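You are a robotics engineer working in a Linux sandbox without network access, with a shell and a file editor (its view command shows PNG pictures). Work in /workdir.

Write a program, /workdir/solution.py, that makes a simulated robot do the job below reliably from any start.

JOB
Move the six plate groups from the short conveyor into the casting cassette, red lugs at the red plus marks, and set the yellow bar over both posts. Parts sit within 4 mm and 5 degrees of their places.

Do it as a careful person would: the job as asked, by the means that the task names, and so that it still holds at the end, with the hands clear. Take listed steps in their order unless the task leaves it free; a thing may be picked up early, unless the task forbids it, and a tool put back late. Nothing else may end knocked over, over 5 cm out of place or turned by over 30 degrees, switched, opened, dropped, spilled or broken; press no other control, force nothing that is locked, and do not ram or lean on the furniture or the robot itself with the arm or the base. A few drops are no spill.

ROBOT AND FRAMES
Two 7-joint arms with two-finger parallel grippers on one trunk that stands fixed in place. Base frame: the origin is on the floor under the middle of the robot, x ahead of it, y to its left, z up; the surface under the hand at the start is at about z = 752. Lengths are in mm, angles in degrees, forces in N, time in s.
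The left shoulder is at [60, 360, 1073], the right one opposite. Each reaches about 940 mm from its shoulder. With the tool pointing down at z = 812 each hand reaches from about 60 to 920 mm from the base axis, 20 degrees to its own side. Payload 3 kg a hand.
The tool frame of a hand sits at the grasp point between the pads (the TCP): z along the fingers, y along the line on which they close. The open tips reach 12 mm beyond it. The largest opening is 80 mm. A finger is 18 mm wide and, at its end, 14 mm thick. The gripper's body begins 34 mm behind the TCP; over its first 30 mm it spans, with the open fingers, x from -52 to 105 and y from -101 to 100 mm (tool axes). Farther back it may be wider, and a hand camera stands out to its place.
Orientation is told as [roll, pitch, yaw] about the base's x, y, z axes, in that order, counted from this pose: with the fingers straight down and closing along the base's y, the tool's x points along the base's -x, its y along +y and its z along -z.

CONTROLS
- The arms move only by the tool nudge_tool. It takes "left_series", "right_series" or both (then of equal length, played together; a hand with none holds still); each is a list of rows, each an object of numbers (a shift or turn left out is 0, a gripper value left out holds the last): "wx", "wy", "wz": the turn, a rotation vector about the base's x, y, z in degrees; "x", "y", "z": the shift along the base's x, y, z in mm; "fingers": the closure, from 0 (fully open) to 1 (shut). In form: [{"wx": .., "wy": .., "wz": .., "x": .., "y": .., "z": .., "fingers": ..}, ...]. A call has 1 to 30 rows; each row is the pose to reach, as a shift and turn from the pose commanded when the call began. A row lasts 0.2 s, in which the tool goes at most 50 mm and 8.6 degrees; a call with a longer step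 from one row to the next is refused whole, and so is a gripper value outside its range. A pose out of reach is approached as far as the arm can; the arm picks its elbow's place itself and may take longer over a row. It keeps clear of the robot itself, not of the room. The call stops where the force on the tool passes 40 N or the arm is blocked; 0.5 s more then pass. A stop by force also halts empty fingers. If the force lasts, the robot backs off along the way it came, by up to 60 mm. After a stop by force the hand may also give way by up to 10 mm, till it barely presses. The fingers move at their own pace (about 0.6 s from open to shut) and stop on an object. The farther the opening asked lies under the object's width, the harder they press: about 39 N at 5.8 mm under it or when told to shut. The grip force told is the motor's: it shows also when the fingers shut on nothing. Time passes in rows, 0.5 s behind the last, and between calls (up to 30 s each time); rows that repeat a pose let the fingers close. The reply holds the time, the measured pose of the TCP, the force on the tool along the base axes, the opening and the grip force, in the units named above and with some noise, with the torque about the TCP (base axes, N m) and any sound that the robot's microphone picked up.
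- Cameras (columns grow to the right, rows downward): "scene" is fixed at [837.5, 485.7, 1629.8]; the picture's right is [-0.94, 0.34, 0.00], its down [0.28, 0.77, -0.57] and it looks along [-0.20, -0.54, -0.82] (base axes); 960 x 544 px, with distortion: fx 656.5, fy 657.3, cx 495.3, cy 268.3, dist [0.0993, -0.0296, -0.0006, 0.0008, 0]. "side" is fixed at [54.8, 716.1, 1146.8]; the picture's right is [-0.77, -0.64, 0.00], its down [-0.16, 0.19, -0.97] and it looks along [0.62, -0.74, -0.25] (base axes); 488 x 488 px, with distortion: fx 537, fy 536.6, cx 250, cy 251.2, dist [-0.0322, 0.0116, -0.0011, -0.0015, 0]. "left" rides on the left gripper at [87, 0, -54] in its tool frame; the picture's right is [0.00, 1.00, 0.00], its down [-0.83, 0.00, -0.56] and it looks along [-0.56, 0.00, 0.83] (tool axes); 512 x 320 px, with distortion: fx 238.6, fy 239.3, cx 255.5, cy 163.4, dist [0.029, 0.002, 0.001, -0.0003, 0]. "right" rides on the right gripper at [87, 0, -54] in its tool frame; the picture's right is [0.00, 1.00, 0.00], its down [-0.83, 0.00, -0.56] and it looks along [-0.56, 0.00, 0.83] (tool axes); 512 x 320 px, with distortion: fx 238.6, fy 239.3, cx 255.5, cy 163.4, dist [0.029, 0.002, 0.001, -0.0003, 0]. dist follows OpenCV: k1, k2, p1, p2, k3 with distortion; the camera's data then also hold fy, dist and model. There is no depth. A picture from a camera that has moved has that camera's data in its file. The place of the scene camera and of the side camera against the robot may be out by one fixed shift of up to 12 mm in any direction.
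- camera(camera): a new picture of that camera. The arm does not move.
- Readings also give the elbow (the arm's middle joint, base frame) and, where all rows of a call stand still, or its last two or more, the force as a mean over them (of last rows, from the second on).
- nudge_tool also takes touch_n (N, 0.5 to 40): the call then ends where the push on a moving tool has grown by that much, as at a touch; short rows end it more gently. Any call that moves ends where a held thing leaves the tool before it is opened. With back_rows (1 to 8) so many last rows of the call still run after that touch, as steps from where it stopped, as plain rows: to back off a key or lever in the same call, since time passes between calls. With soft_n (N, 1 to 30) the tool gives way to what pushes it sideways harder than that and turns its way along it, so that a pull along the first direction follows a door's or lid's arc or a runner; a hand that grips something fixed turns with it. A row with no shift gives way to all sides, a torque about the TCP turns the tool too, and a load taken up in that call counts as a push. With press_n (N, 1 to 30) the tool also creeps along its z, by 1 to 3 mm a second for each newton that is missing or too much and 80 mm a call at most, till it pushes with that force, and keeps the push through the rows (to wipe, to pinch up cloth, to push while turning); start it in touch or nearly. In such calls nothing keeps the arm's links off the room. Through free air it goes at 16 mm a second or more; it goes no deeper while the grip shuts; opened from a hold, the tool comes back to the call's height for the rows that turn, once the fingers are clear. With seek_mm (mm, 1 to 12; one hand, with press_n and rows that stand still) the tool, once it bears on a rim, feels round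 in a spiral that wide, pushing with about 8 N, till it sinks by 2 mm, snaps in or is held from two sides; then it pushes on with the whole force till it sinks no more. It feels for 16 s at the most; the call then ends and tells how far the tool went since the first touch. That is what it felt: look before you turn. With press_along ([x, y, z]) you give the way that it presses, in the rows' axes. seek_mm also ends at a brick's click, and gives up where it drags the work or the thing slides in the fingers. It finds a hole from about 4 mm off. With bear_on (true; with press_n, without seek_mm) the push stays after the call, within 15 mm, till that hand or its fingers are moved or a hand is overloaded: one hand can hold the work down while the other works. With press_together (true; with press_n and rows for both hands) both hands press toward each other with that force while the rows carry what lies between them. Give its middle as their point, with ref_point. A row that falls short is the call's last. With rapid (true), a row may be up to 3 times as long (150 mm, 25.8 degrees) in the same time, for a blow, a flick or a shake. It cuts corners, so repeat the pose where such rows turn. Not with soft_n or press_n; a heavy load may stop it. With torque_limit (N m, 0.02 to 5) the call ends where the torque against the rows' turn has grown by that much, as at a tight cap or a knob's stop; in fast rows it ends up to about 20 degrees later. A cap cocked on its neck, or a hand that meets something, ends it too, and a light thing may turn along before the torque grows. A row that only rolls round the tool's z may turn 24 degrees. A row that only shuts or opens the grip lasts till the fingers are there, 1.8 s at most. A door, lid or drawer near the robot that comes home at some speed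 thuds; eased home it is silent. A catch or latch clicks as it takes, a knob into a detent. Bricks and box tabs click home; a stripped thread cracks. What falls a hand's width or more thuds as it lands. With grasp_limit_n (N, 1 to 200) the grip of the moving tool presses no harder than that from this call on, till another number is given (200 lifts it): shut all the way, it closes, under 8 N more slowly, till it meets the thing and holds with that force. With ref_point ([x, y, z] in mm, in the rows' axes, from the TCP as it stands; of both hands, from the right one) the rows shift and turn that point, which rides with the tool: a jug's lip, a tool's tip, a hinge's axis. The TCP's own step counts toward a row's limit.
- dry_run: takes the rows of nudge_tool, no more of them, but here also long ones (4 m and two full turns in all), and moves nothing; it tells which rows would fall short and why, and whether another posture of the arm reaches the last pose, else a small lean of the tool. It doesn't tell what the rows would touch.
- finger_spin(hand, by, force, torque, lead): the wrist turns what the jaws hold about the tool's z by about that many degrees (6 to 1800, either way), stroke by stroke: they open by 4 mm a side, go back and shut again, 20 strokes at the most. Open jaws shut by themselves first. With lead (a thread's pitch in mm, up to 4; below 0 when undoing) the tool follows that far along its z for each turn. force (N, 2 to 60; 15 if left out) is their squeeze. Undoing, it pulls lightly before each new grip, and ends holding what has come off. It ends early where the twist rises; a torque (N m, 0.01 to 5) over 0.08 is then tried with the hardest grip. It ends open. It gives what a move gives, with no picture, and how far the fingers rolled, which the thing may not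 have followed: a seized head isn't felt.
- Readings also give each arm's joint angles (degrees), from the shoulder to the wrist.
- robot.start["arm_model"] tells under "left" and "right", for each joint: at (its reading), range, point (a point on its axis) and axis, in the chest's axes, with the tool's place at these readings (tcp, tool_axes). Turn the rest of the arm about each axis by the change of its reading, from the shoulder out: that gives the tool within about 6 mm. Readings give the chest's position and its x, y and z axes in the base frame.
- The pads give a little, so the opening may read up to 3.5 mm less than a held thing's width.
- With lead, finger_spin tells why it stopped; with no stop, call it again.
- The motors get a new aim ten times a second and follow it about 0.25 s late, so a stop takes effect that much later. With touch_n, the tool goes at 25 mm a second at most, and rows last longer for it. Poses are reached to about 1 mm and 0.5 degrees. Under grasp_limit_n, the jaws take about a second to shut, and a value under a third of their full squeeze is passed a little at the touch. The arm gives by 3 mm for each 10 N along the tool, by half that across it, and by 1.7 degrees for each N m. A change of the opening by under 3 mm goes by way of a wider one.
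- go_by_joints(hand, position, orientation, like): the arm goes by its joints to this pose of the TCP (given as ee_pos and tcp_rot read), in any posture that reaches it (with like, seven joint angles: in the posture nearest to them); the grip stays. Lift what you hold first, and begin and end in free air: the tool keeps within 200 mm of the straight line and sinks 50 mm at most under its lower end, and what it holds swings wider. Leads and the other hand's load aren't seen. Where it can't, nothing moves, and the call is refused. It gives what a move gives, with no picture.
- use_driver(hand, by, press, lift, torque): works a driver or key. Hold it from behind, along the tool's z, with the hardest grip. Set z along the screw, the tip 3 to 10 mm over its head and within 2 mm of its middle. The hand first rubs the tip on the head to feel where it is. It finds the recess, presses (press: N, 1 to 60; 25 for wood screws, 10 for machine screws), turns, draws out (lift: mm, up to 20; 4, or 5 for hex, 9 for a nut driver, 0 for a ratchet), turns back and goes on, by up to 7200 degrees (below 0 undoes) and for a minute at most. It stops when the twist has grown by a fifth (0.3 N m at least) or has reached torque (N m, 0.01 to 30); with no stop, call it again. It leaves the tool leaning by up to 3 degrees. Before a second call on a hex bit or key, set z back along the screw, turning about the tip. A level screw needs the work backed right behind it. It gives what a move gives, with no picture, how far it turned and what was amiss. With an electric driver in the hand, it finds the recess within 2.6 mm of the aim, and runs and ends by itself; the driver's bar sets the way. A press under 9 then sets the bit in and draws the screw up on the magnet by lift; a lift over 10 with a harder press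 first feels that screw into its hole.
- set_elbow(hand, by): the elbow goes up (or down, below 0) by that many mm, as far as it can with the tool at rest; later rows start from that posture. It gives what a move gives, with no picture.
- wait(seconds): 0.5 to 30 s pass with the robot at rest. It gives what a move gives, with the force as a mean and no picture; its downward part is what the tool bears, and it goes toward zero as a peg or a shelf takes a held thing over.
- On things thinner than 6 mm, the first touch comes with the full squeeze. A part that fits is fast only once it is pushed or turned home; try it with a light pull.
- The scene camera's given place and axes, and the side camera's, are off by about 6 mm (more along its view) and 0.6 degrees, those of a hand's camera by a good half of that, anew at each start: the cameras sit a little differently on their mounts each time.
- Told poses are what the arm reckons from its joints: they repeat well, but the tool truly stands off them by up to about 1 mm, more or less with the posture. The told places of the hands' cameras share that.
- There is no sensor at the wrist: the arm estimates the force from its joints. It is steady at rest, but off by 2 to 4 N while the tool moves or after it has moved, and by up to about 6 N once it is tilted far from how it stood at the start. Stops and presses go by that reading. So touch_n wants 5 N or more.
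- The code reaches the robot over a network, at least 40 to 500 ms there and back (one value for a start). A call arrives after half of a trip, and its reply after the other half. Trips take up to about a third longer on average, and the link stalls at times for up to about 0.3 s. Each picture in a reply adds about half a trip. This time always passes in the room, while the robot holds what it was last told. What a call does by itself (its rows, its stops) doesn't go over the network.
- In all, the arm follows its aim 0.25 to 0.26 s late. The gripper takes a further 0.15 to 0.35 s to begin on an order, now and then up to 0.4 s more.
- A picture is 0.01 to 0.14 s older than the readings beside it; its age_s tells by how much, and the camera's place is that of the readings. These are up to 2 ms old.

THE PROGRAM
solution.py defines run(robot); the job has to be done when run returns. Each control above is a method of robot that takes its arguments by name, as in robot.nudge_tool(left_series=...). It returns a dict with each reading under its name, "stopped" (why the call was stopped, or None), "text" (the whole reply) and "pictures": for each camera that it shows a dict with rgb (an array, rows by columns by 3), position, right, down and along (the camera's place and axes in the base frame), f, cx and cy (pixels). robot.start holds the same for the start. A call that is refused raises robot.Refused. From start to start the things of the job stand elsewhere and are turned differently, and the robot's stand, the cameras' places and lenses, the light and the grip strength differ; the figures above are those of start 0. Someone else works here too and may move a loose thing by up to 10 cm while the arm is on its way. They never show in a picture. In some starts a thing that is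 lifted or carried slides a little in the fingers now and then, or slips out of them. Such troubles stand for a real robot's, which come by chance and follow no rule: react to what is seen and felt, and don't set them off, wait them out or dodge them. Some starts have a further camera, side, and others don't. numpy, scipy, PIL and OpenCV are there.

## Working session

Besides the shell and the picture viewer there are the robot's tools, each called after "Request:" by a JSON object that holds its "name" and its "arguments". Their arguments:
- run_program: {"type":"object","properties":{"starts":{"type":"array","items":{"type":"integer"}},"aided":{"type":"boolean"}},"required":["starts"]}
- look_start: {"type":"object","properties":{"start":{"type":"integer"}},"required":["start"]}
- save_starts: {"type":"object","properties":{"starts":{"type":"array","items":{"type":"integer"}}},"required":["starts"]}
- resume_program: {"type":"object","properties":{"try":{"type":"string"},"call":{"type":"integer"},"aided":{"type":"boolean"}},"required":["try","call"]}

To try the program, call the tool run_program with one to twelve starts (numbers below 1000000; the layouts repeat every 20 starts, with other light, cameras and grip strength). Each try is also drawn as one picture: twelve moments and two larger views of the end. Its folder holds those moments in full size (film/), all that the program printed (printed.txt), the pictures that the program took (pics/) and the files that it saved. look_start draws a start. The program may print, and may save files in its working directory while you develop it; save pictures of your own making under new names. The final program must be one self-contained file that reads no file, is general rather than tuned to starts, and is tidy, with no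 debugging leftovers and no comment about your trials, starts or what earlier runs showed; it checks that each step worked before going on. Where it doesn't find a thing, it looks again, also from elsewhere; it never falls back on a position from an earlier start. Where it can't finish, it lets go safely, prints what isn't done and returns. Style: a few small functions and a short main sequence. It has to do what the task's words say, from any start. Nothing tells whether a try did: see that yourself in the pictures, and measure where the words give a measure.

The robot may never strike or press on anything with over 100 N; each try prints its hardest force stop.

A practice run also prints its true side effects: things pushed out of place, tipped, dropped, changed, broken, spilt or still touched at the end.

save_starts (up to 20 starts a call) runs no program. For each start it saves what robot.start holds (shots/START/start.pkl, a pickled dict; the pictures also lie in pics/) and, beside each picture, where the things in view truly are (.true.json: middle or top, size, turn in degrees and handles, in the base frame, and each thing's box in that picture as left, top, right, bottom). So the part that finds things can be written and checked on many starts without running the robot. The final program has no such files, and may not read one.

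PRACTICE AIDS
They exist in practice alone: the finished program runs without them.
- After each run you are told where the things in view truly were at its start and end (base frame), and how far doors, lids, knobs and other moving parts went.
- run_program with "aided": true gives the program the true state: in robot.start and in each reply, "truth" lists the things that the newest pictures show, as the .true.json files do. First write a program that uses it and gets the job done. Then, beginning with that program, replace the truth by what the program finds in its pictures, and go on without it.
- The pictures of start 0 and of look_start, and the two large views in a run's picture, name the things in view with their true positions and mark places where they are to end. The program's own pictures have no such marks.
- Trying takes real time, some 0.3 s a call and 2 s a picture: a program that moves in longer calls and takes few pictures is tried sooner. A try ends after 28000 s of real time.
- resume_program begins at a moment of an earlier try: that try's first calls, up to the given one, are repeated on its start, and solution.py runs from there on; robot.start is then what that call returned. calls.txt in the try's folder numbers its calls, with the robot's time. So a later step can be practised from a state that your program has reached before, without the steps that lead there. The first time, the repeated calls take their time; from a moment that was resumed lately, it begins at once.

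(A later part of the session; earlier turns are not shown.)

```bash
cd /workdir && sed -n 400,800p dev/main.py
```

```text
    def follow(self, goals, step, **limits):
        """Go through the poses on straight lines, easing in and out; False if the arm was stopped."""
        path = [self.wound(self.pose)]
        for goal in goals:
            way = self.wound(goal) - path[-1]
            count = int(max(norm(way[:3]) / step, abs(way[3:]).sum() / 8)) + 1
            path += list(path[-1] + np.convolve(np.ones(count), np.ones(3)).cumsum()[:, None] / (3 * count) * way)
        poses = [frame(*values) for values in path + path[-1:]]
        for first in range(0, len(poses) - 1, 30):
            start, rows = poses[first], []
            for pose in poses[first + 1:first + 31]:
                turn = Rotation.from_matrix(pose[:3, :3] @ start[:3, :3].T).as_rotvec(degrees=True)
                rows.append(dict(zip(("x", "y", "z", "wx", "wy", "wz"), np.r_[(pose - start)[:3, 3], turn].tolist())))
            if not self.send(rows, **limits):
                return False
        return True

    def move(self, *goals, step=45):
        require(self.follow(goals, step), f"the {self.name} hand was stopped: {self.reply['stopped']}")
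        require(alike(self.pose, goals[-1], 8, 3), f"the {self.name} hand fell short of its aim")

    def feel(self, *goals, force=9):
        """Go slowly through the poses; True if the hand met something on the way."""
        return not self.follow(goals, 5, touch_n=force)

    def travel(self, goal):
        """Go to the pose above everything that stands on the table."""
        over = [at_height(pose, max(pose[Z, 3], TRAVEL_Z)) for pose in (self.pose, goal)]
        self.move(*over, goal)

    def park(self):
        rest = frame(400, 520 * self.side, 1180)
        if not alike(self.pose, rest, 10, 5):
            self.travel(rest)

    def let_go(self):
        """Put what is in the hand, if anything, back where it was taken, and rise."""
        self.send([{"z": 0}] * 3)
        if self.holds(40, within=33):
            if self.way_back:
                over = [at_height(pose, TRAVEL_Z + 80) for pose in (self.pose, self.way_back[0])]
                self.follow(over + self.way_back, 25)
            self.feel(at_height(self.pose, PLATE_Z + 25))
            self.fingers(self.read("finger_gap") + 16)
        self.follow([at_height(self.pose, max(self.pose[Z, 3], TRAVEL_Z + 50))], 25)


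class Cell:
    """The two arms, of which one works at a time, and the cassette once it is found."""

    def __init__(self, robot):
        self.arms = [Arm(robot, "left"), Arm(robot, "right")]
        self.cassette, self.pockets = None, []
        self.views, self.overviews = None, 0

    def use(self, arm):
        for other in self.arms:
            if other is not arm:
                other.park()
        self.arm = arm
        return arm

    def arm_for(self, pose):
        return min(self.arms, key=lambda arm: (not arm.turns_to(pose), -arm.side * pose[Y, 3]))

    def tour(self, origin, stations):
        """The views of the left and of the right hand from poses given for the left one; the right mirrors them."""
        views = {}
        for arm in sorted(self.arms, key=lambda arm: arm is not self.arm):
            self.use(arm)
            for x, y, z, pitch, yaw in stations:
                arm.travel(origin @ frame(x, y * arm.side, z, 0, pitch, yaw * arm.side))
                views.setdefault(arm, []).append(arm.look())
        return [views[arm] for arm in self.arms]

    def overview(self):
        """Four views of the work place; new ones, from somewhat other places, once the last are discarded."""
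        if not self.views:
            x, y = [(0, 0), (-25, 30), (10, 40), (-45, -10)][self.overviews % 4]
            stations = [(60 + x, 170 + y, 420, 8, 0), (-10 + x, 160 + y, 530, 10, 0)]
            self.views = sum(self.tour(self.cassette, stations), [])
            self.overviews += 1
        return self.views


# ---------------------------------------------------------------- the groups

def outline(group):
    """Points around the group as seen from above, all at the height of its top."""
    foot = plane(1, 1, 0.25).reshape(-1, 3) * GROUP_SIZE / 2
    points = apply(group, np.r_[foot, foot + (0, 0, GROUP_SIZE[Z])])
    points[:, Z] = points[:, Z].max()
    return points


def highest_within(pose, half_sizes, obstacles):
    inside = (abs(apply(inv(pose), obstacles)[:, :2]) < half_sizes).all(1)
    return obstacles[inside, Z].max(initial=0)


def carry_route(cell, group, pocket, obstacles):
    """Poses for the held group's foot: up and over the conveyor's fins, then on the lowest way to above the pocket.

    It goes around what is tall, and comes in at a slant so that the pocket's walls would bear it if it slid.
    """
    cassette = cell.cassette
    x0, y0 = apply(inv(cassette), group[:3, 3])[:2]
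    y1 = apply(inv(cassette), pocket[:3, 3])[Y]
    yaw0, yaw1 = (cell.arm.wound(pose)[YAW] - numbers(cassette)[YAW] for pose in (group, pocket))

    def level(*route):
        steps = np.linspace(route[:-1], route[1:], 12).reshape(-1, 3)
        top = max(highest_within(cassette @ frame(x, y, yaw=yaw), GROUP_SIZE[:2] / 2 + CLEARANCE, obstacles)
                  for x, y, yaw in steps)
        return max(WALL_TOP, top - cassette[Z, 3]) + CLEARANCE

    out = [(x0, y0, yaw0), (min(x0, FIN_X - 69), y0, yaw0)]
    routes = []
    for slant, aside, mouth in product((20, -20, 0), (0, 15, -15, 40, -40), (y1, (y0 + y1) / 2)):
        nearly = yaw1 + np.clip(yaw0 + slant - yaw1, -30, 30)
        route = [out[1], (min(x0, 65), mouth, yaw0 + slant), (0, y1 + aside, yaw0 + slant), (0, y1 + aside, nearly),
                 (0, y1, yaw1)]
        routes.append((level(*route) // 20, slant == 0, abs(np.diff(route, axis=0)).sum(), route))
    route = min(routes)[-1]
    low = level(*route)
    over_fins = [cassette @ frame(x, y, max(level(*out), low), yaw=yaw) for x, y, yaw in out]
    across = [cassette @ frame(x, y, low, yaw=yaw) for x, y, yaw in route[1:]]
    return over_fins + [frame(z=15) @ across[0]], across


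def over_group(group, x, z):
    """A pose for the hand at the group, leaning a little less to the side to keep the palm off the neighbours."""
    return group @ about((0, 0, GRIP_HEIGHT), roll=-np.clip(numbers(group)[ROLL], -8, 8)) @ frame(x, 0, z)


def pick_group(cell, group, grip_height):
    """Look at the group from close by till it stands where it is expected, and grip it."""
    arm = cell.use(cell.arm_for(group))
    arm.fingers(60)
    for _ in range(4):
        expected = group
        arm.travel(over_group(expected, -45, 202))
        view, unrolled = arm.look(), expected @ about(LUG_MIDDLE, roll=-numbers(expected)[ROLL])
        group, score = best_fit(measure_group([view], guess, cell.cassette) for guess in (expected, unrolled))
        require(score, "a group is not where it was")
        if alike(group, expected, 8, 8, LUG_MIDDLE):
            break
    else:
        raise Trouble("the looks at a group do not agree")
    grip = over_group(group, 0, grip_height)
    arm.feel(over_group(group, 0, GROUP_SIZE[Z] + 15), grip, force=12)
    require(alike(arm.pose, grip, 6, 3), "the hand met something over a group")
    arm.fingers(0)
    require(arm.holds(GROUP_SIZE[Y], within=6), "the fingers missed a group")
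    return arm


def group_in_hand(arm, expected):
    """The pose of the held group in the hand's frame; between the pads it can only slide and pitch."""
    seen, match = fit([arm.look(between_fingers=True)], LUGS, arm.pose @ expected, (X, Y, Z, PITCH, YAW))
    require(match > 0.6 and arm.holds(GROUP_SIZE[Y]), "a group is no longer in the hand")
    held = inv(arm.pose) @ seen
    x, _, z = apply(held, LUG_MIDDLE)
    return levelled(frame(x, 0, z, pitch=numbers(held)[PITCH]) @ frame(*-LUG_MIDDLE), LUG_MIDDLE, 2)


def seat_group(arm, pocket, held):
    """Lower the held group into the pocket below it, a little to one side if it catches on the rim."""
    for x, y in (0, 0), (0, 0), (3, 0), (-3, 0), (0, 2.5), (0, -2.5):
        held = group_in_hand(arm, held)
        over = pocket @ frame(x, y, WALL_TOP + CLEARANCE) @ inv(held)
        arm.move(over, step=20)
        arm.feel(*(pocket @ frame(x, y, z) @ inv(held) for z in (3, -2)))
        require(arm.holds(GROUP_SIZE[Y]), "a group is no longer in the hand")
        if (inv(pocket) @ arm.pose @ held)[Z, 3] < 10:
            arm.fingers(52)
            arm.move(at_height(arm.pose, TRAVEL_Z), step=30)
            require(sits_in([arm.look()], pocket), "a group does not sit in its pocket")
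            return
        arm.move(over, step=10)
    raise Trouble("a group does not go into its pocket")


def move_group(cell, group, pocket, obstacles):
    """Take the group to its pocket; if it touches down on the way, see how it now sits in the hand and go on."""
    at_post = abs(apply(inv(cell.cassette), pocket[:3, 3])[Y]) > POST_Y - PALM_HALF_LENGTH - 20
    grip_height = GRIP_HEIGHT_AT_POST if at_post else GRIP_HEIGHT
    arm, held = pick_group(cell, group, grip_height), frame(z=-grip_height)
    for _ in range(4):
        group = arm.pose @ held
        out, across = ([foot @ inv(held) for foot in leg] for leg in carry_route(cell, group, pocket, obstacles))
        arm.way_back = arm.way_back or out[::-1]
        arm.move(at_height(arm.pose, out[0][Z, 3] + min(abs(numbers(group)[PITCH]), 25)), *out, step=25)
        if not arm.feel(*across):
            return seat_group(arm, pocket, held)
        arm.fingers(0)
        held = group_in_hand(arm, held)
    raise Trouble("a group does not get across the cassette")


def load_groups(cell):
    """True if all pockets are seen to be filled; else move the groups that are to be found into the empty ones."""
    views = cell.overview()
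    filled, empty = [], []
    for pocket in cell.pockets:
        (filled if sits_in(views, pocket) else empty).append(pocket)
    if not empty:
        return True
    loose = [group for group in find_groups(views, cell.cassette)
             if not any(alike(group, pocket, 25, 999, LUG_MIDDLE) for pocket in filled)][:len(empty)]
    require(len(loose) == len(empty), "not all six groups are to be seen")
    detours = [[(inv(pocket) @ group)[Y, 3] ** 2 for pocket in empty] for group in loose]
    jobs = [(loose[group], empty[pocket]) for group, pocket in zip(*linear_sum_assignment(detours))]
    posts = [(x, y + side * POST_Y, POST_TOP) for x, y, side in product((-8, 0, 8), (-10, 10), (-1, 1))]
    fins = plane(35, 320, 10).reshape(-1, 3) + (FIN_X + 35, 0, FIN_TOP)

    def around(job):
        others = filled + [other[0] for other in jobs if other is not job]
        return np.vstack([apply(cell.cassette, np.r_[posts, fins])] + [outline(group) for group in others])

    def urgency(job):
        """First those with room for the fingers and a free pocket; of these strays, then those to be turned."""
        group, pocket = job
        arm = cell.arm_for(group)
        crowded = (highest_within(group, (15, 50), around(job)) > group[Z, 3] + FIN_TOP
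                   or highest_within(pocket, GROUP_SIZE[:2] / 2 + 4, around(job)) > 0)
        on_conveyor = (inv(cell.cassette) @ group)[X, 3] > 150
        off_middle = abs(pocket[Y, 3] - cell.cassette[Y, 3])
        return crowded, on_conveyor, alike(group, pocket, 999, 45), arm is not cell.arm, off_middle

    while jobs:
        job = min(jobs, key=urgency)
        move_group(cell, *job, around(job))
        jobs = [other for other in jobs if other is not job]
        filled.append(job[1])
    return False


# ---------------------------------------------------------------- the bar

def facing(arm, bar):
    """The bar's pose with the end in front that suits this wrist."""
    return min(bar, bar @ frame(yaw=180), key=lambda pose: abs(arm.wound(pose)[YAW] + 90 * arm.side))


def confirm_bar(arm, bar):
    """The bar's exact pose from close by, if it lies where it is expected."""
    seen, match = fit([arm.look()], BAR, bar, (X, Y, YAW))
    require(match > 0.6 and alike(seen, bar, 8, 3), "the bar is not where it should be")
    return seen


def grip_bar(cell, bar, lean=0, force=200):
    """Grip the handle with the nearer hand, leaned away from the cassette: (arm, the bar's pose in the hand)."""
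    arm = cell.use(cell.arms[int(bar[Y, 3] + cell.cassette[Y, 3] < 0)])
    bar, handle = facing(arm, bar), frame(z=HANDLE_HEIGHT + lean / 15, roll=lean * arm.side)
    arm.fingers(HANDLE_WIDTH + 26)
    arm.travel(frame(z=130) @ bar @ handle)
    grip = confirm_bar(arm, bar) @ handle
    arm.move(grip @ frame(z=30), step=20)
    require(not arm.feel(grip, force=12), "the hand met something over the bar")
    arm.fingers(0, force)
    require(arm.holds(HANDLE_WIDTH + lean / 5, within=6), "the fingers missed the bar's handle")
    return arm, inv(handle)


def release_bar(arm):
    arm.fingers(HANDLE_WIDTH + 26)
    clear = arm.pose @ frame(z=30)
    arm.move(clear, at_height(clear, max(clear[Z, 3] + 70, TRAVEL_Z)), step=30)


def in_the_palms_way(cell, bar):
    """Whether groups in the cassette would keep the upright hand from the bar's handle."""
    x, y, z = apply(inv(cell.cassette), bar[:3, 3])
    return z < WALL_TOP and abs(y) < POST_Y and BAR_WAIT_X + 5 < x < 0


def shift_bar(cell, bar, lean):
    """Move the bar away from the cassette: just off the table with the hand upright, or sliding with it leaned."""
    arm, held = grip_bar(cell, bar, lean, force=15 if lean else 200)
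    _, y, z = apply(inv(cell.cassette), bar[:3, 3])
    goal = facing(arm, cell.cassette @ frame(BAR_WAIT_X, y, z, yaw=90))
    lift = frame(z=1 if lean else 6)
    arm.move(lift @ arm.pose, lift @ goal @ inv(held), step=10)
    if not lean:
        arm.feel(frame(z=-5) @ goal @ inv(held), force=7)
    release_bar(arm)
    return confirm_bar(arm, goal)


def make_room(cell):
    """True once the bar lies where the hand can take it beside the loaded cassette."""
    bar = find_bar(cell.overview(), cell.cassette)
    if in_the_palms_way(cell, bar):
        bar = shift_bar(cell, bar, lean=0)
    return not in_the_palms_way(cell, bar)


def thread_bar(arm, seat, held):
    """Lower the held bar over the posts below it, a little to one side if it catches on them."""
    for x, y, yaw in (0, 0, 0), (0, 0, 0.5), (0, 0, -0.5), (0, 2.5, 0), (0, -2.5, 0), (3, 0, 0), (-3, 0, 0):
        seen, match = fit([arm.look()], BAR._replace(glare=0), arm.pose @ held, (X, Y, Z), scales=(5, 2, 0))
        require(match > 0.6 and arm.holds(HANDLE_WIDTH), "the bar is no longer in the hand")
        slide, _, rise = (inv(arm.pose @ held) @ seen)[:3, 3]
        aim = seat @ frame(x - slide * (abs(slide) > 2), y, -rise, yaw=yaw) @ inv(held)
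        over = frame(z=POST_TOP - POST_SHOULDER + 12) @ aim
        arm.move(over, step=10)
        arm.feel(frame(z=-5) @ aim, force=7)
        require(arm.holds(HANDLE_WIDTH), "the bar is no longer in the hand")
        if arm.pose[Z, 3] - aim[Z, 3] < 7:
            return release_bar(arm)
        arm.move(over, step=10)
    raise Trouble("the bar does not go over the posts")


def set_bar(cell):
    """True if the bar is seen on the posts over six seated groups; else carry it there."""
    views = cell.overview()
    seat = cell.cassette @ frame(z=POST_SHOULDER, yaw=90)
    if lies_on_posts(views, seat):
        require(all(sits_in(views, pocket) for pocket in cell.pockets), "not all groups are seen in their pockets")
        return True
    bar = find_bar(views, cell.cassette)
    x, y, _ = apply(inv(cell.cassette), bar[:3, 3])
    if in_the_palms_way(cell, bar):
        leans = np.radians(np.arange(31, 60))
        clear = PALM_HALF_LENGTH * np.cos(leans) - PALM_HEIGHT * np.sin(leans) < -x - GROUP_SIZE[X] / 2 - 6
        require(clear.any(), "the bar lies too close to the groups")
        shift_bar(cell, bar, lean=np.degrees(leans[clear.argmax()]))
        return False
    arm, held = grip_bar(cell, bar)
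    bar, seat = arm.pose @ held, facing(arm, seat)
    over = at_height(seat, cell.cassette[Z, 3] + POST_TOP + 14)
    beside = frame(*apply(cell.cassette, (max(x, -95), y, 0))[:2], over[Z, 3], *numbers(bar)[3:])
    lifted = at_height(bar, max(bar[Z, 3] + 10, cell.cassette[Z, 3] + 90))
    route = [pose @ inv(held) for pose in (lifted, at_height(beside, max(beside[Z, 3], lifted[Z, 3])), over)]
    arm.way_back = route[:1]
    arm.move(*route, step=20)
    thread_bar(arm, seat, held)
    return False


# ---------------------------------------------------------------- the job

def locate_cassette(cell):
    """Find the cassette from high up, then measure it and the cameras from around it."""
    x, y = [(450, 0), (400, -100), (500, 100), (400, 100), (500, -100)][cell.overviews % 5]
    cell.overviews += 1
    rough, red_ends = find_cassette(sum(cell.tour(frame(x, y, PLATE_Z), [(0, 170, 500, 12, 0)]), []))
    stations = [(-60, 60, 320, 20, 0), (-75, 60, 250, 0, 0), (-90, 150, 280, 0, -90), (75, 60, 260, 0, -180)]
    cell.cassette, mounts = calibrate(cell.tour(rough, stations), rough, red_ends)
    for arm, mount in zip(cell.arms, mounts):
        arm.mount = mount
    cell.pockets = [cell.cassette @ frame(y=y, yaw=180 * (end > 0)) for end, y in zip(red_ends, POCKET_Y)]
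    cell.overviews = 0
    return True


def clear_hands(cell):
    cell.use(cell.arm).park()
    return True


def persist(cell, step, attempts):
    """Repeat the step, each time with new views, till it reports that its result is there to be seen."""
    for _ in range(attempts):
        try:
            if step(cell):
                return True
        except Trouble as trouble:
            print(f"Looking again: {trouble}")
            cell.arm.let_go()
        cell.views = None
    return False


def run(robot):
    cell = Cell(robot)
    if not persist(cell, locate_cassette, 5):
        print("Not done: the cassette was not found; no group is loaded and the bar is not set.")
    else:
        persist(cell, make_room, 3)
        if not persist(cell, load_groups, 14):
            print("Not done: not all groups sit in the cassette, and the bar is not set.")
        elif not persist(cell, set_bar, 8):
            print("Not done: the groups were loaded, but the bar is not seen over them on both posts.")
        else:
            print("Done: six groups sit in the cassette and the bar lies over both posts.")
    persist(cell, clear_hands, 2)
```

```bash
cd /workdir && cat dev/wrap.py && cat dev/ds.py && cat dev/mont.py && cat dev/t24.py && ls runs | tail -30 && cat runs/020_start49/printed.txt && ls runs/020_start49/pics | grep png | tr '\n' ' '
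```

```text
# ======================= development wrapper (not part of the program) =======================
import pickle, sys, time, traceback
_LOG, _TXT, _SEEN = [], [], {}
_DROPS = {}
def _things(r): return [t for t in r.get('truth', []) if 'plate group' in t['name'] or 'hold-down' in t['name']]
def _where():
    names = [f.name for f in traceback.extract_stack() if f.name in globals() and not f.name.startswith('_') and f.name not in ('run', 'persist')]
    return '/'.join(names)
class _Spy:
    def __init__(s, robot):
        s.robot, s.Refused = robot, robot.Refused
        s.start = {k: v for k, v in robot.start.items() if k != 'truth'}; s.last = {h: robot.start for h in ('left', 'right')}; s.t = 0; s.n = 0; s.count = {}
    def note(s, r):
        for t in _things(r):
            key = (t['name'][:4], tuple(t['centre']), t['yaw'], t['tilt'])
            if key not in _SEEN: _SEEN[key] = 1; _TXT.append('      truth ' + str(key))
    def nudge_tool(s, **kw):
        h = 'left' if 'left_series' in kw else 'right'; w = _where(); s.n += 1
        kw = _hook(s, h, w, kw)
        r = dict(s.robot.nudge_tool(**kw)); s.last[h] = r
        if s.count.pop('fake', 0): r['stopped'] = 'DROP by the wrapper'
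        s.t = r['time_s']
        extra = {k[:30]: str(v)[:110] for k, v in r.items() if not k.startswith(('left_', 'right_', 'chest', 'stop')) and k not in ('text', 'time_s', 'stopped', 'truth', 'pictures') and 'allow' not in k}
        _TXT.append(f"{s.t} #{s.n} {w} {h} n{len(kw[h+'_series'])} {r[h+'_ee_pos']} {r[h+'_tcp_rot']} F {r[h+'_contact_force']} gap {r[h+'_finger_gap']} {r[h+'_finger_force']} {(r['stopped'] or '')[:100]} {extra or ''}")
        s.note(r)
        return {k: v for k, v in r.items() if k != 'truth'}
    def camera(s, camera):
        r = s.robot.camera(camera=camera); l = s.last[camera]; s.n += 1
        _LOG.append(dict(tag=_where(), cam=camera, pic=r['pictures'][camera], truth=r.get('truth'), pose=np.r_[l[camera + '_ee_pos'], l[camera + '_tcp_rot']], t=s.t))
        _TXT.append(f"{s.t} #{s.n} picture {len(_LOG)-1} {_where()}"); s.note(r)
        return {k: v for k, v in r.items() if k != 'truth'}
def _hook(s, h, w, kw): return kw
_fit, _calibrate, _run, _route = fit, calibrate, run, carry_route
def fit(views, model, pose, free, **kw):
    p, m = _fit(views, model, pose, free, **kw)
    if 'find_groups' not in _where(): _TXT.append(f"   fit {_where()} {model.colour} {m:.2f} centre {apply(p, (0, 0, 26 if model.colour == 'yellow' else 75.5)).round(1).tolist()} {numbers(p)[3:].round(1).tolist()} moved {numbers(inv(pose) @ p).round(1).tolist()}")
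    return p, m
_measure = measure_group
def measure_group(*a, **kw):
    p, m = _measure(*a, **kw)
    if m: _TXT.append(f"   group {_where()} {m:.2f} centre {apply(p, (0, 0, 75.5)).round(1).tolist()} {numbers(p)[3:].round(1).tolist()}")
    return p, m
def calibrate(*a):
    c, m = _calibrate(*a); _LOG[0]['cal'] = (c, dict(left=m[0], right=m[1]), a[2])
    _TXT.append(f"   cal {numbers(c).round(2).tolist()} {[numbers(x).round(2).tolist() for x in m]}")
    return c, m
def carry_route(cell, *a):
    r = _route(cell, *a); _TXT.append('   route ' + str([numbers(inv(cell.cassette) @ p)[[0, 1, 2, 5]].round().astype(int).tolist() for p in r[0] + r[1]])); return r
def run(robot):
    spy = _Spy(robot); t0 = time.process_time()
    try: _run(spy)
    finally:
        pickle.dump(_LOG, open('log.pkl', 'wb')); open('trace.txt', 'w').write('\n'.join(_TXT)); print('cpu', round(time.process_time() - t0), 'pictures', len(_LOG))
import pickle,sys,time,glob,os; sys.path.insert(0,'/workdir/dev')
from main import *
import main
np.set_printoptions(suppress=True,linewidth=200)
cal=pickle.load(open('/workdir/dev/cal.pkl','rb'))
def V(e,m=None,cut=True): return View(e['pic'],np.eye(4) if m is None else m[e['cam']],apply(frame(*e['pose']),(-14,0,-12)) if cut else None)
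def runs(pat='0*'):
    for d in sorted(glob.glob('/workdir/runs/'+pat)):
        r=os.path.basename(d)
        if not os.path.exists(d+'/log.pkl') or r<'006': continue
        L=pickle.load(open(d+'/log.pkl','rb')); k=L[0].get('cal') or cal.get(r) if L else None
        if k: yield r,L,k[0],k[1]
def bar_truth(e):
    t=[t for t in e['truth'] or [] if 'hold' in t['name']]
    return t and t[0]['tilt']<2 and frame(*t[0]['centre'],yaw=t[0]['yaw'])@frame(z=-26)
import pickle,cv2,numpy as np,sys
L=pickle.load(open(sys.argv[1]+'/log.pkl','rb'))
sel=sys.argv[2].split(',') if len(sys.argv)>2 else None
ims=[]
for i,e in enumerate(L):
    if sel and e['tag'] not in sel and str(i) not in sel: continue
    m=e['pic']['rgb'][...,::-1].copy()
    m=cv2.resize(m,(512,320),interpolation=cv2.INTER_AREA)
    cv2.putText(m,f"{i} {e['tag']}",(5,22),0,0.7,(0,255,255),2); ims.append(m)
n=4 if len(ims)>6 else 3
while len(ims)%n: ims.append(ims[0]*0)
cv2.imwrite('/workdir/dbg/m.png',np.vstack([np.hstack(ims[r*n:r*n+n]) for r in range(len(ims)//n)]))
from ds import *
import main
_f=main.fit; rec=[]
def spy(v,mod,p,free,**k):
    r=_f(v,mod,p,free,**k); rec.append(r); return r
main.fit=spy
n=0
for r,L,c,m in runs('01[12]*'):
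    k=0; seat=c@frame(z=POST_SHOULDER,yaw=90)
    for i,e in enumerate(L):
        tags=[x['tag'] for x in L[i:i+4]]
        if e['tag'].endswith('thread_bar') or e['tag'].endswith('confirm_bar'):
            n+=1; T=bar_truth(e)
            if n%2!=int(sys.argv[1]) or np.ndim(T)!=2: continue
            th=e['tag'].endswith('thread_bar')
            p,s=_f([V(e,m)],BAR,T@frame(3,-2,2*th,yaw=1-th),(X,Y,Z) if th else (X,Y,YAW),**(dict(scales=(5,2,0)) if th else {}))
            print('thread' if th else 'confirm',r[2:],i,f'{s:.2f}',numbers(inv(T)@p)[[0,1,2,5]].round(1))
        if e['tag'] in('set_bar','make_room') and tags==[e['tag']]*4 and (L[i-1]['tag']!=e['tag'] or r=='012_start16'  and i%4==1):
            es=L[i:i+4]; T=[b for x in es if np.ndim(b:=bar_truth(x))==2]
            if not T: continue
            T=T[0]; seated=T[2,3]>850; n+=1
            if n%2!=int(sys.argv[1]): continue
            views=[V(x,m) for x in es]; rec.clear()
            if seated:
                ok=lies_on_posts(views,seat); p,s=rec[0]; H=[(-270,0,0),(270,0,0)]
                print('seat',r[2:],i,ok,f'{s:.2f}',abs(apply(inv(seat)@p,H)-H).max(0).round(1))
            else:
                b=find_bar(views,c); e=numbers(inv(T)@b); e[5]=(e[5]+90)%180-90
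                print('table',r[2:],i,[round(x[1],2).item() for x in rec],e[[0,1,2,5]].round(1))
013_start21
013_start23
013_start26
013_start27
013_start28
014_start0
014_start1
014_start3
015_start0
015_start1
015_start12
016_start1
017_start1
018_start10
018_start12
018_start2
018_start3
019_start10
019_start12
019_start4
020_start40
020_start41
020_start42
020_start43
020_start44
020_start45
020_start46
020_start47
020_start48
020_start49
Looking again: a group is no longer in the hand
Looking again: not all six groups are to be seen
Looking again: a group is not where it was
Looking again: the bar is no longer in the hand
Looking again: the bar is no longer in the hand
Looking again: the bar is no longer in the hand
Looking again: the bar is no longer in the hand
Looking again: the bar is no longer in the hand
Looking again: the right hand was stopped: stopped in row 14 (right hand): the held thing left the tool; the commanded pose is now the measured one
Looking again: the bar is not to be seen
Looking again: the bar is not to be seen
Not done: the groups were loaded, but the bar is not seen over them on both posts.
000_left.png 000_right.png 000_scene.png 000_side.png 004_left.png 008_right.png 011_right.png 013_right.png 016_right.png 019_right.png 025_left.png 027_left.png 030_left.png 033_left.png 037_left.png 040_left.png 044_right.png 047_right.png 052_right.png 062_right.png 066_right.png 074_right.png 080_right.png 085_right.png 092_right.png 098_right.png 104_left.png 112_left.png 118_left.png 122_left.png 128_left.png 134_left.png 139_right.png 145_right.png 151_right.png 153_right.png 157_left.png 159_left.png 164_left.png 166_left.png 169_right.png 171_right.png 176_right.png 181_right.png 184_right.png 187_left.png 189_left.png 194_right.png 199_right.png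 205_right.png 207_right.png 209_right.png 212_left.png 215_left.png 219_right.png 224_right.png 232_right.png 234_right.png 237_left.png 239_left.png 244_right.png 249_right.png 253_right.png 261_right.png 263_right.png 266_left.png 268_left.png 273_right.png 278_right.png 282_right.png 286_right.png 294_right.png 296_right.png 299_left.png 301_left.png 306_right.png 311_right.png 315_right.png 319_right.png 327_right.png 329_right.png 332_left.png 334_left.png 338_right.png 344_right.png 348_right.png 352_right.png 356_right.png 360_right.png 368_right.png 370_right.png 373_left.png 375_left.png 379_right.png 387_right.png 390_right.png 393_left.png 395_left.png 399_left.png 401_left.png 404_right.png 406_right.png 
```

Request:
{"name": "save_starts", "arguments": {"starts": [1000,1001,1002,1003,1004,1005,1006,1007,1008,1009,1010,1011,1012,1013,1014,1015,1016,1017,1018,1019]}}

```text
shots/1000: start.pkl, pics/000_scene.true.json, pics/000_right.true.json, pics/000_left.true.json, pics/000_side.true.json
shots/1001: start.pkl, pics/000_scene.true.json, pics/000_right.true.json, pics/000_left.true.json, pics/000_side.true.json
shots/1002: start.pkl, pics/000_scene.true.json, pics/000_right.true.json, pics/000_left.true.json, pics/000_side.true.json
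shots/1003: start.pkl, pics/000_scene.true.json, pics/000_right.true.json, pics/000_left.true.json, pics/000_side.true.json
shots/1004: start.pkl, pics/000_scene.true.json, pics/000_right.true.json, pics/000_left.true.json, pics/000_side.true.json
shots/1005: start.pkl, pics/000_scene.true.json, pics/000_right.true.json, pics/000_left.true.json, pics/000_side.true.json
shots/1006: start.pkl, pics/000_scene.true.json, pics/000_right.true.json, pics/000_left.true.json, pics/000_side.true.json
shots/1007: start.pkl, pics/000_scene.true.json, pics/000_right.true.json, pics/000_left.true.json, pics/000_side.true.json
shots/1008: start.pkl, pics/000_scene.true.json, pics/000_right.true.json, pics/000_left.true.json, pics/000_side.true.json
shots/1009: start.pkl, pics/000_scene.true.json, pics/000_right.true.json, pics/000_left.true.json, pics/000_side.true.json
shots/1010: start.pkl, pics/000_scene.true.json, pics/000_right.true.json, pics/000_left.true.json, pics/000_side.true.json
shots/1011: start.pkl, pics/000_scene.true.json, pics/000_right.true.json, pics/000_left.true.json, pics/000_side.true.json
shots/1012: start.pkl, pics/000_scene.true.json, pics/000_right.true.json, pics/000_left.true.json, pics/000_side.true.json
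shots/1013: start.pkl, pics/000_scene.true.json, pics/000_right.true.json, pics/000_left.true.json, pics/000_side.true.json
shots/1014: start.pkl, pics/000_scene.true.json, pics/000_right.true.json, pics/000_left.true.json, pics/000_side.true.json
shots/1015: start.pkl, pics/000_scene.true.json, pics/000_right.true.json, pics/000_left.true.json, pics/000_side.true.json
shots/1016: start.pkl, pics/000_scene.true.json, pics/000_right.true.json, pics/000_left.true.json, pics/000_side.true.json
shots/1017: start.pkl, pics/000_scene.true.json, pics/000_right.true.json, pics/000_left.true.json, pics/000_side.true.json
shots/1018: start.pkl, pics/000_scene.true.json, pics/000_right.true.json, pics/000_left.true.json, pics/000_side.true.json
shots/1019: start.pkl, pics/000_scene.true.json, pics/000_right.true.json, pics/000_left.true.json, pics/000_side.true.json
```

```bash
cd /workdir && python - <<'E'
import cv2,numpy as np
ims=[cv2.imread(f'runs/020_start49/pics/{i:03d}_right.png') for i in (219,224,249,253,278,282)]
ims=[cv2.resize(m,None,fx=1.25,fy=1.25,interpolation=cv2.INTER_CUBIC) for m in ims]
cv2.imwrite('dbg/m.png',np.vstack([np.hstack(ims[:2]),np.hstack(ims[2:4]),np.hstack(ims[4:])]))
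E
cat runs/020_start49/pics/224_right.json; ls shots | tr '\n' ' '
```

```text
{"position": [474.4, -185.8, 1025.5], "right": [-1.0, 0.0054, -0.0019], "down": [0.0035, 0.8269, 0.5623], "along": [0.0045, 0.5624, -0.8269], "f": 238.6, "cx": 255.5, "cy": 163.4, "fy": 239.3, "dist": [0.029, 0.002, 0.001, -0.0003, 0], "model": "radial", "age_s": 0.026}0 1 10 1000 1001 1002 1003 1004 1005 1006 1007 1008 1009 1010 1011 1012 1013 1014 1015 1016 1017 1018 1019 11 12 13 14 15 16 17 18 19 2 3 4 5 6 7 8 9 
```

View /workdir/dbg/m.png

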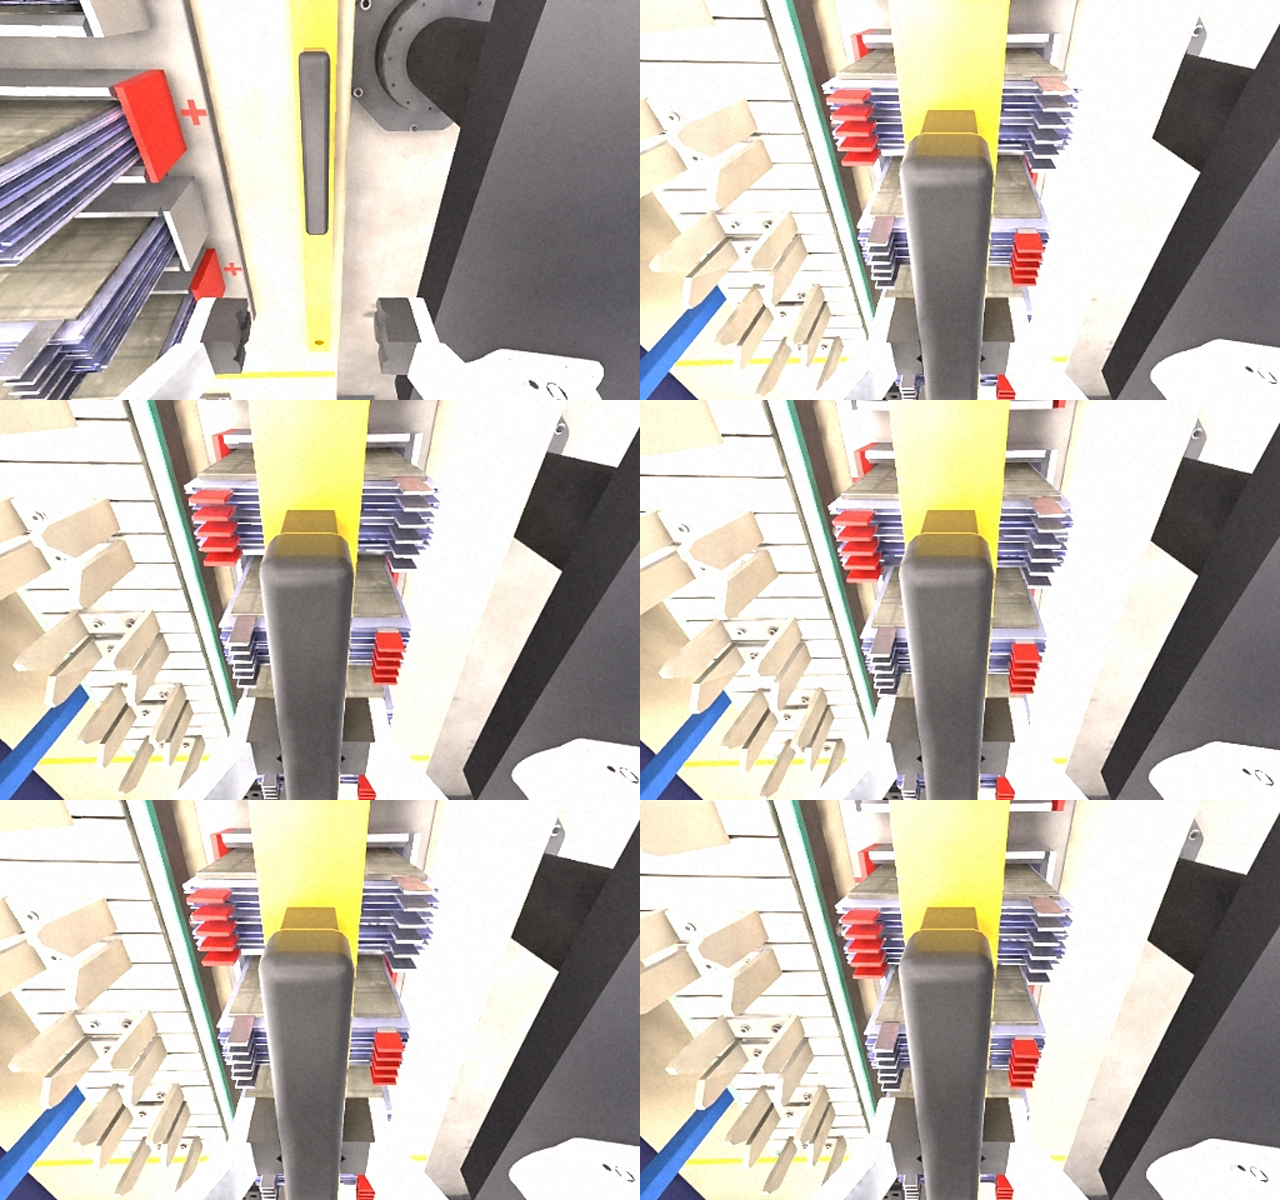

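Request:
{"name": "save_starts", "arguments": {"starts": [1020,1021,1022,1023,1024,1025,1026,1027,1028,1029,1030,1031,1032,1033,1034,1035,1036,1037,1038,1039]}}

```text
shots/1020: start.pkl, pics/000_scene.true.json, pics/000_right.true.json, pics/000_left.true.json, pics/000_side.true.json
shots/1021: start.pkl, pics/000_scene.true.json, pics/000_right.true.json, pics/000_left.true.json, pics/000_side.true.json
shots/1022: start.pkl, pics/000_scene.true.json, pics/000_right.true.json, pics/000_left.true.json, pics/000_side.true.json
shots/1023: start.pkl, pics/000_scene.true.json, pics/000_right.true.json, pics/000_left.true.json, pics/000_side.true.json
shots/1024: start.pkl, pics/000_scene.true.json, pics/000_right.true.json, pics/000_left.true.json, pics/000_side.true.json
shots/1025: start.pkl, pics/000_scene.true.json, pics/000_right.true.json, pics/000_left.true.json, pics/000_side.true.json
shots/1026: start.pkl, pics/000_scene.true.json, pics/000_right.true.json, pics/000_left.true.json, pics/000_side.true.json
shots/1027: start.pkl, pics/000_scene.true.json, pics/000_right.true.json, pics/000_left.true.json, pics/000_side.true.json
shots/1028: start.pkl, pics/000_scene.true.json, pics/000_right.true.json, pics/000_left.true.json, pics/000_side.true.json
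shots/1029: start.pkl, pics/000_scene.true.json, pics/000_right.true.json, pics/000_left.true.json, pics/000_side.true.json
shots/1030: start.pkl, pics/000_scene.true.json, pics/000_right.true.json, pics/000_left.true.json, pics/000_side.true.json
shots/1031: start.pkl, pics/000_scene.true.json, pics/000_right.true.json, pics/000_left.true.json, pics/000_side.true.json
shots/1032: start.pkl, pics/000_scene.true.json, pics/000_right.true.json, pics/000_left.true.json, pics/000_side.true.json
shots/1033: start.pkl, pics/000_scene.true.json, pics/000_right.true.json, pics/000_left.true.json, pics/000_side.true.json
shots/1034: start.pkl, pics/000_scene.true.json, pics/000_right.true.json, pics/000_left.true.json, pics/000_side.true.json
shots/1035: start.pkl, pics/000_scene.true.json, pics/000_right.true.json, pics/000_left.true.json, pics/000_side.true.json
shots/1036: start.pkl, pics/000_scene.true.json, pics/000_right.true.json, pics/000_left.true.json, pics/000_side.true.json
shots/1037: start.pkl, pics/000_scene.true.json, pics/000_right.true.json, pics/000_left.true.json, pics/000_side.true.json
shots/1038: start.pkl, pics/000_scene.true.json, pics/000_right.true.json, pics/000_left.true.json, pics/000_side.true.json
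shots/1039: start.pkl, pics/000_scene.true.json, pics/000_right.true.json, pics/000_left.true.json, pics/000_side.true.json
```

Request:
{"name": "save_starts", "arguments": {"starts": [1040,1041,1042,1043,1044,1045,1046,1047,1048,1049,1050,1051,1052,1053,1054,1055,1056,1057,1058,1059]}}

```text
shots/1040: start.pkl, pics/000_scene.true.json, pics/000_right.true.json, pics/000_left.true.json, pics/000_side.true.json
shots/1041: start.pkl, pics/000_scene.true.json, pics/000_right.true.json, pics/000_left.true.json, pics/000_side.true.json
shots/1042: start.pkl, pics/000_scene.true.json, pics/000_right.true.json, pics/000_left.true.json, pics/000_side.true.json
shots/1043: start.pkl, pics/000_scene.true.json, pics/000_right.true.json, pics/000_left.true.json, pics/000_side.true.json
shots/1044: start.pkl, pics/000_scene.true.json, pics/000_right.true.json, pics/000_left.true.json, pics/000_side.true.json
shots/1045: start.pkl, pics/000_scene.true.json, pics/000_right.true.json, pics/000_left.true.json, pics/000_side.true.json
shots/1046: start.pkl, pics/000_scene.true.json, pics/000_right.true.json, pics/000_left.true.json, pics/000_side.true.json
shots/1047: start.pkl, pics/000_scene.true.json, pics/000_right.true.json, pics/000_left.true.json, pics/000_side.true.json
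shots/1048: start.pkl, pics/000_scene.true.json, pics/000_right.true.json, pics/000_left.true.json, pics/000_side.true.json
shots/1049: start.pkl, pics/000_scene.true.json, pics/000_right.true.json, pics/000_left.true.json, pics/000_side.true.json
shots/1050: start.pkl, pics/000_scene.true.json, pics/000_right.true.json, pics/000_left.true.json, pics/000_side.true.json
shots/1051: start.pkl, pics/000_scene.true.json, pics/000_right.true.json, pics/000_left.true.json, pics/000_side.true.json
shots/1052: start.pkl, pics/000_scene.true.json, pics/000_right.true.json, pics/000_left.true.json, pics/000_side.true.json
shots/1053: start.pkl, pics/000_scene.true.json, pics/000_right.true.json, pics/000_left.true.json, pics/000_side.true.json
shots/1054: start.pkl, pics/000_scene.true.json, pics/000_right.true.json, pics/000_left.true.json, pics/000_side.true.json
shots/1055: start.pkl, pics/000_scene.true.json, pics/000_right.true.json, pics/000_left.true.json, pics/000_side.true.json
shots/1056: start.pkl, pics/000_scene.true.json, pics/000_right.true.json, pics/000_left.true.json, pics/000_side.true.json
shots/1057: start.pkl, pics/000_scene.true.json, pics/000_right.true.json, pics/000_left.true.json, pics/000_side.true.json
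shots/1058: start.pkl, pics/000_scene.true.json, pics/000_right.true.json, pics/000_left.true.json, pics/000_side.true.json
shots/1059: start.pkl, pics/000_scene.true.json, pics/000_right.true.json, pics/000_left.true.json, pics/000_side.true.json
```

Request:
{"name": "save_starts", "arguments": {"starts": [1060,1061,1062,1063,1064,1065,1066,1067,1068,1069,1070,1071,1072,1073,1074,1075,1076,1077,1078,1079]}}

```text
shots/1060: start.pkl, pics/000_scene.true.json, pics/000_right.true.json, pics/000_left.true.json, pics/000_side.true.json
shots/1061: start.pkl, pics/000_scene.true.json, pics/000_right.true.json, pics/000_left.true.json, pics/000_side.true.json
shots/1062: start.pkl, pics/000_scene.true.json, pics/000_right.true.json, pics/000_left.true.json, pics/000_side.true.json
shots/1063: start.pkl, pics/000_scene.true.json, pics/000_right.true.json, pics/000_left.true.json, pics/000_side.true.json
shots/1064: start.pkl, pics/000_scene.true.json, pics/000_right.true.json, pics/000_left.true.json, pics/000_side.true.json
shots/1065: start.pkl, pics/000_scene.true.json, pics/000_right.true.json, pics/000_left.true.json, pics/000_side.true.json
shots/1066: start.pkl, pics/000_scene.true.json, pics/000_right.true.json, pics/000_left.true.json, pics/000_side.true.json
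shots/1067: start.pkl, pics/000_scene.true.json, pics/000_right.true.json, pics/000_left.true.json, pics/000_side.true.json
shots/1068: start.pkl, pics/000_scene.true.json, pics/000_right.true.json, pics/000_left.true.json, pics/000_side.true.json
shots/1069: start.pkl, pics/000_scene.true.json, pics/000_right.true.json, pics/000_left.true.json, pics/000_side.true.json
shots/1070: start.pkl, pics/000_scene.true.json, pics/000_right.true.json, pics/000_left.true.json, pics/000_side.true.json
shots/1071: start.pkl, pics/000_scene.true.json, pics/000_right.true.json, pics/000_left.true.json, pics/000_side.true.json
shots/1072: start.pkl, pics/000_scene.true.json, pics/000_right.true.json, pics/000_left.true.json, pics/000_side.true.json
shots/1073: start.pkl, pics/000_scene.true.json, pics/000_right.true.json, pics/000_left.true.json, pics/000_side.true.json
shots/1074: start.pkl, pics/000_scene.true.json, pics/000_right.true.json, pics/000_left.true.json, pics/000_side.true.json
shots/1075: start.pkl, pics/000_scene.true.json, pics/000_right.true.json, pics/000_left.true.json, pics/000_side.true.json
shots/1076: start.pkl, pics/000_scene.true.json, pics/000_right.true.json, pics/000_left.true.json, pics/000_side.true.json
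shots/1077: start.pkl, pics/000_scene.true.json, pics/000_right.true.json, pics/000_left.true.json, pics/000_side.true.json
shots/1078: start.pkl, pics/000_scene.true.json, pics/000_right.true.json, pics/000_left.true.json, pics/000_side.true.json
shots/1079: start.pkl, pics/000_scene.true.json, pics/000_right.true.json, pics/000_left.true.json, pics/000_side.true.json
```

Request:
{"name": "save_starts", "arguments": {"starts": [1080,1081,1082,1083,1084,1085,1086,1087,1088,1089,1090,1091,1092,1093,1094,1095,1096,1097,1098,1099]}}

```text
shots/1080: start.pkl, pics/000_scene.true.json, pics/000_right.true.json, pics/000_left.true.json, pics/000_side.true.json
shots/1081: start.pkl, pics/000_scene.true.json, pics/000_right.true.json, pics/000_left.true.json, pics/000_side.true.json
shots/1082: start.pkl, pics/000_scene.true.json, pics/000_right.true.json, pics/000_left.true.json, pics/000_side.true.json
shots/1083: start.pkl, pics/000_scene.true.json, pics/000_right.true.json, pics/000_left.true.json, pics/000_side.true.json
shots/1084: start.pkl, pics/000_scene.true.json, pics/000_right.true.json, pics/000_left.true.json, pics/000_side.true.json
shots/1085: start.pkl, pics/000_scene.true.json, pics/000_right.true.json, pics/000_left.true.json, pics/000_side.true.json
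shots/1086: start.pkl, pics/000_scene.true.json, pics/000_right.true.json, pics/000_left.true.json, pics/000_side.true.json
shots/1087: start.pkl, pics/000_scene.true.json, pics/000_right.true.json, pics/000_left.true.json, pics/000_side.true.json
shots/1088: start.pkl, pics/000_scene.true.json, pics/000_right.true.json, pics/000_left.true.json, pics/000_side.true.json
shots/1089: start.pkl, pics/000_scene.true.json, pics/000_right.true.json, pics/000_left.true.json, pics/000_side.true.json
shots/1090: start.pkl, pics/000_scene.true.json, pics/000_right.true.json, pics/000_left.true.json, pics/000_side.true.json
shots/1091: start.pkl, pics/000_scene.true.json, pics/000_right.true.json, pics/000_left.true.json, pics/000_side.true.json
shots/1092: start.pkl, pics/000_scene.true.json, pics/000_right.true.json, pics/000_left.true.json, pics/000_side.true.json
shots/1093: start.pkl, pics/000_scene.true.json, pics/000_right.true.json, pics/000_left.true.json, pics/000_side.true.json
shots/1094: start.pkl, pics/000_scene.true.json, pics/000_right.true.json, pics/000_left.true.json, pics/000_side.true.json
shots/1095: start.pkl, pics/000_scene.true.json, pics/000_right.true.json, pics/000_left.true.json, pics/000_side.true.json
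shots/1096: start.pkl, pics/000_scene.true.json, pics/000_right.true.json, pics/000_left.true.json, pics/000_side.true.json
shots/1097: start.pkl, pics/000_scene.true.json, pics/000_right.true.json, pics/000_left.true.json, pics/000_side.true.json
shots/1098: start.pkl, pics/000_scene.true.json, pics/000_right.true.json, pics/000_left.true.json, pics/000_side.true.json
shots/1099: start.pkl, pics/000_scene.true.json, pics/000_right.true.json, pics/000_left.true.json, pics/000_side.true.json
```

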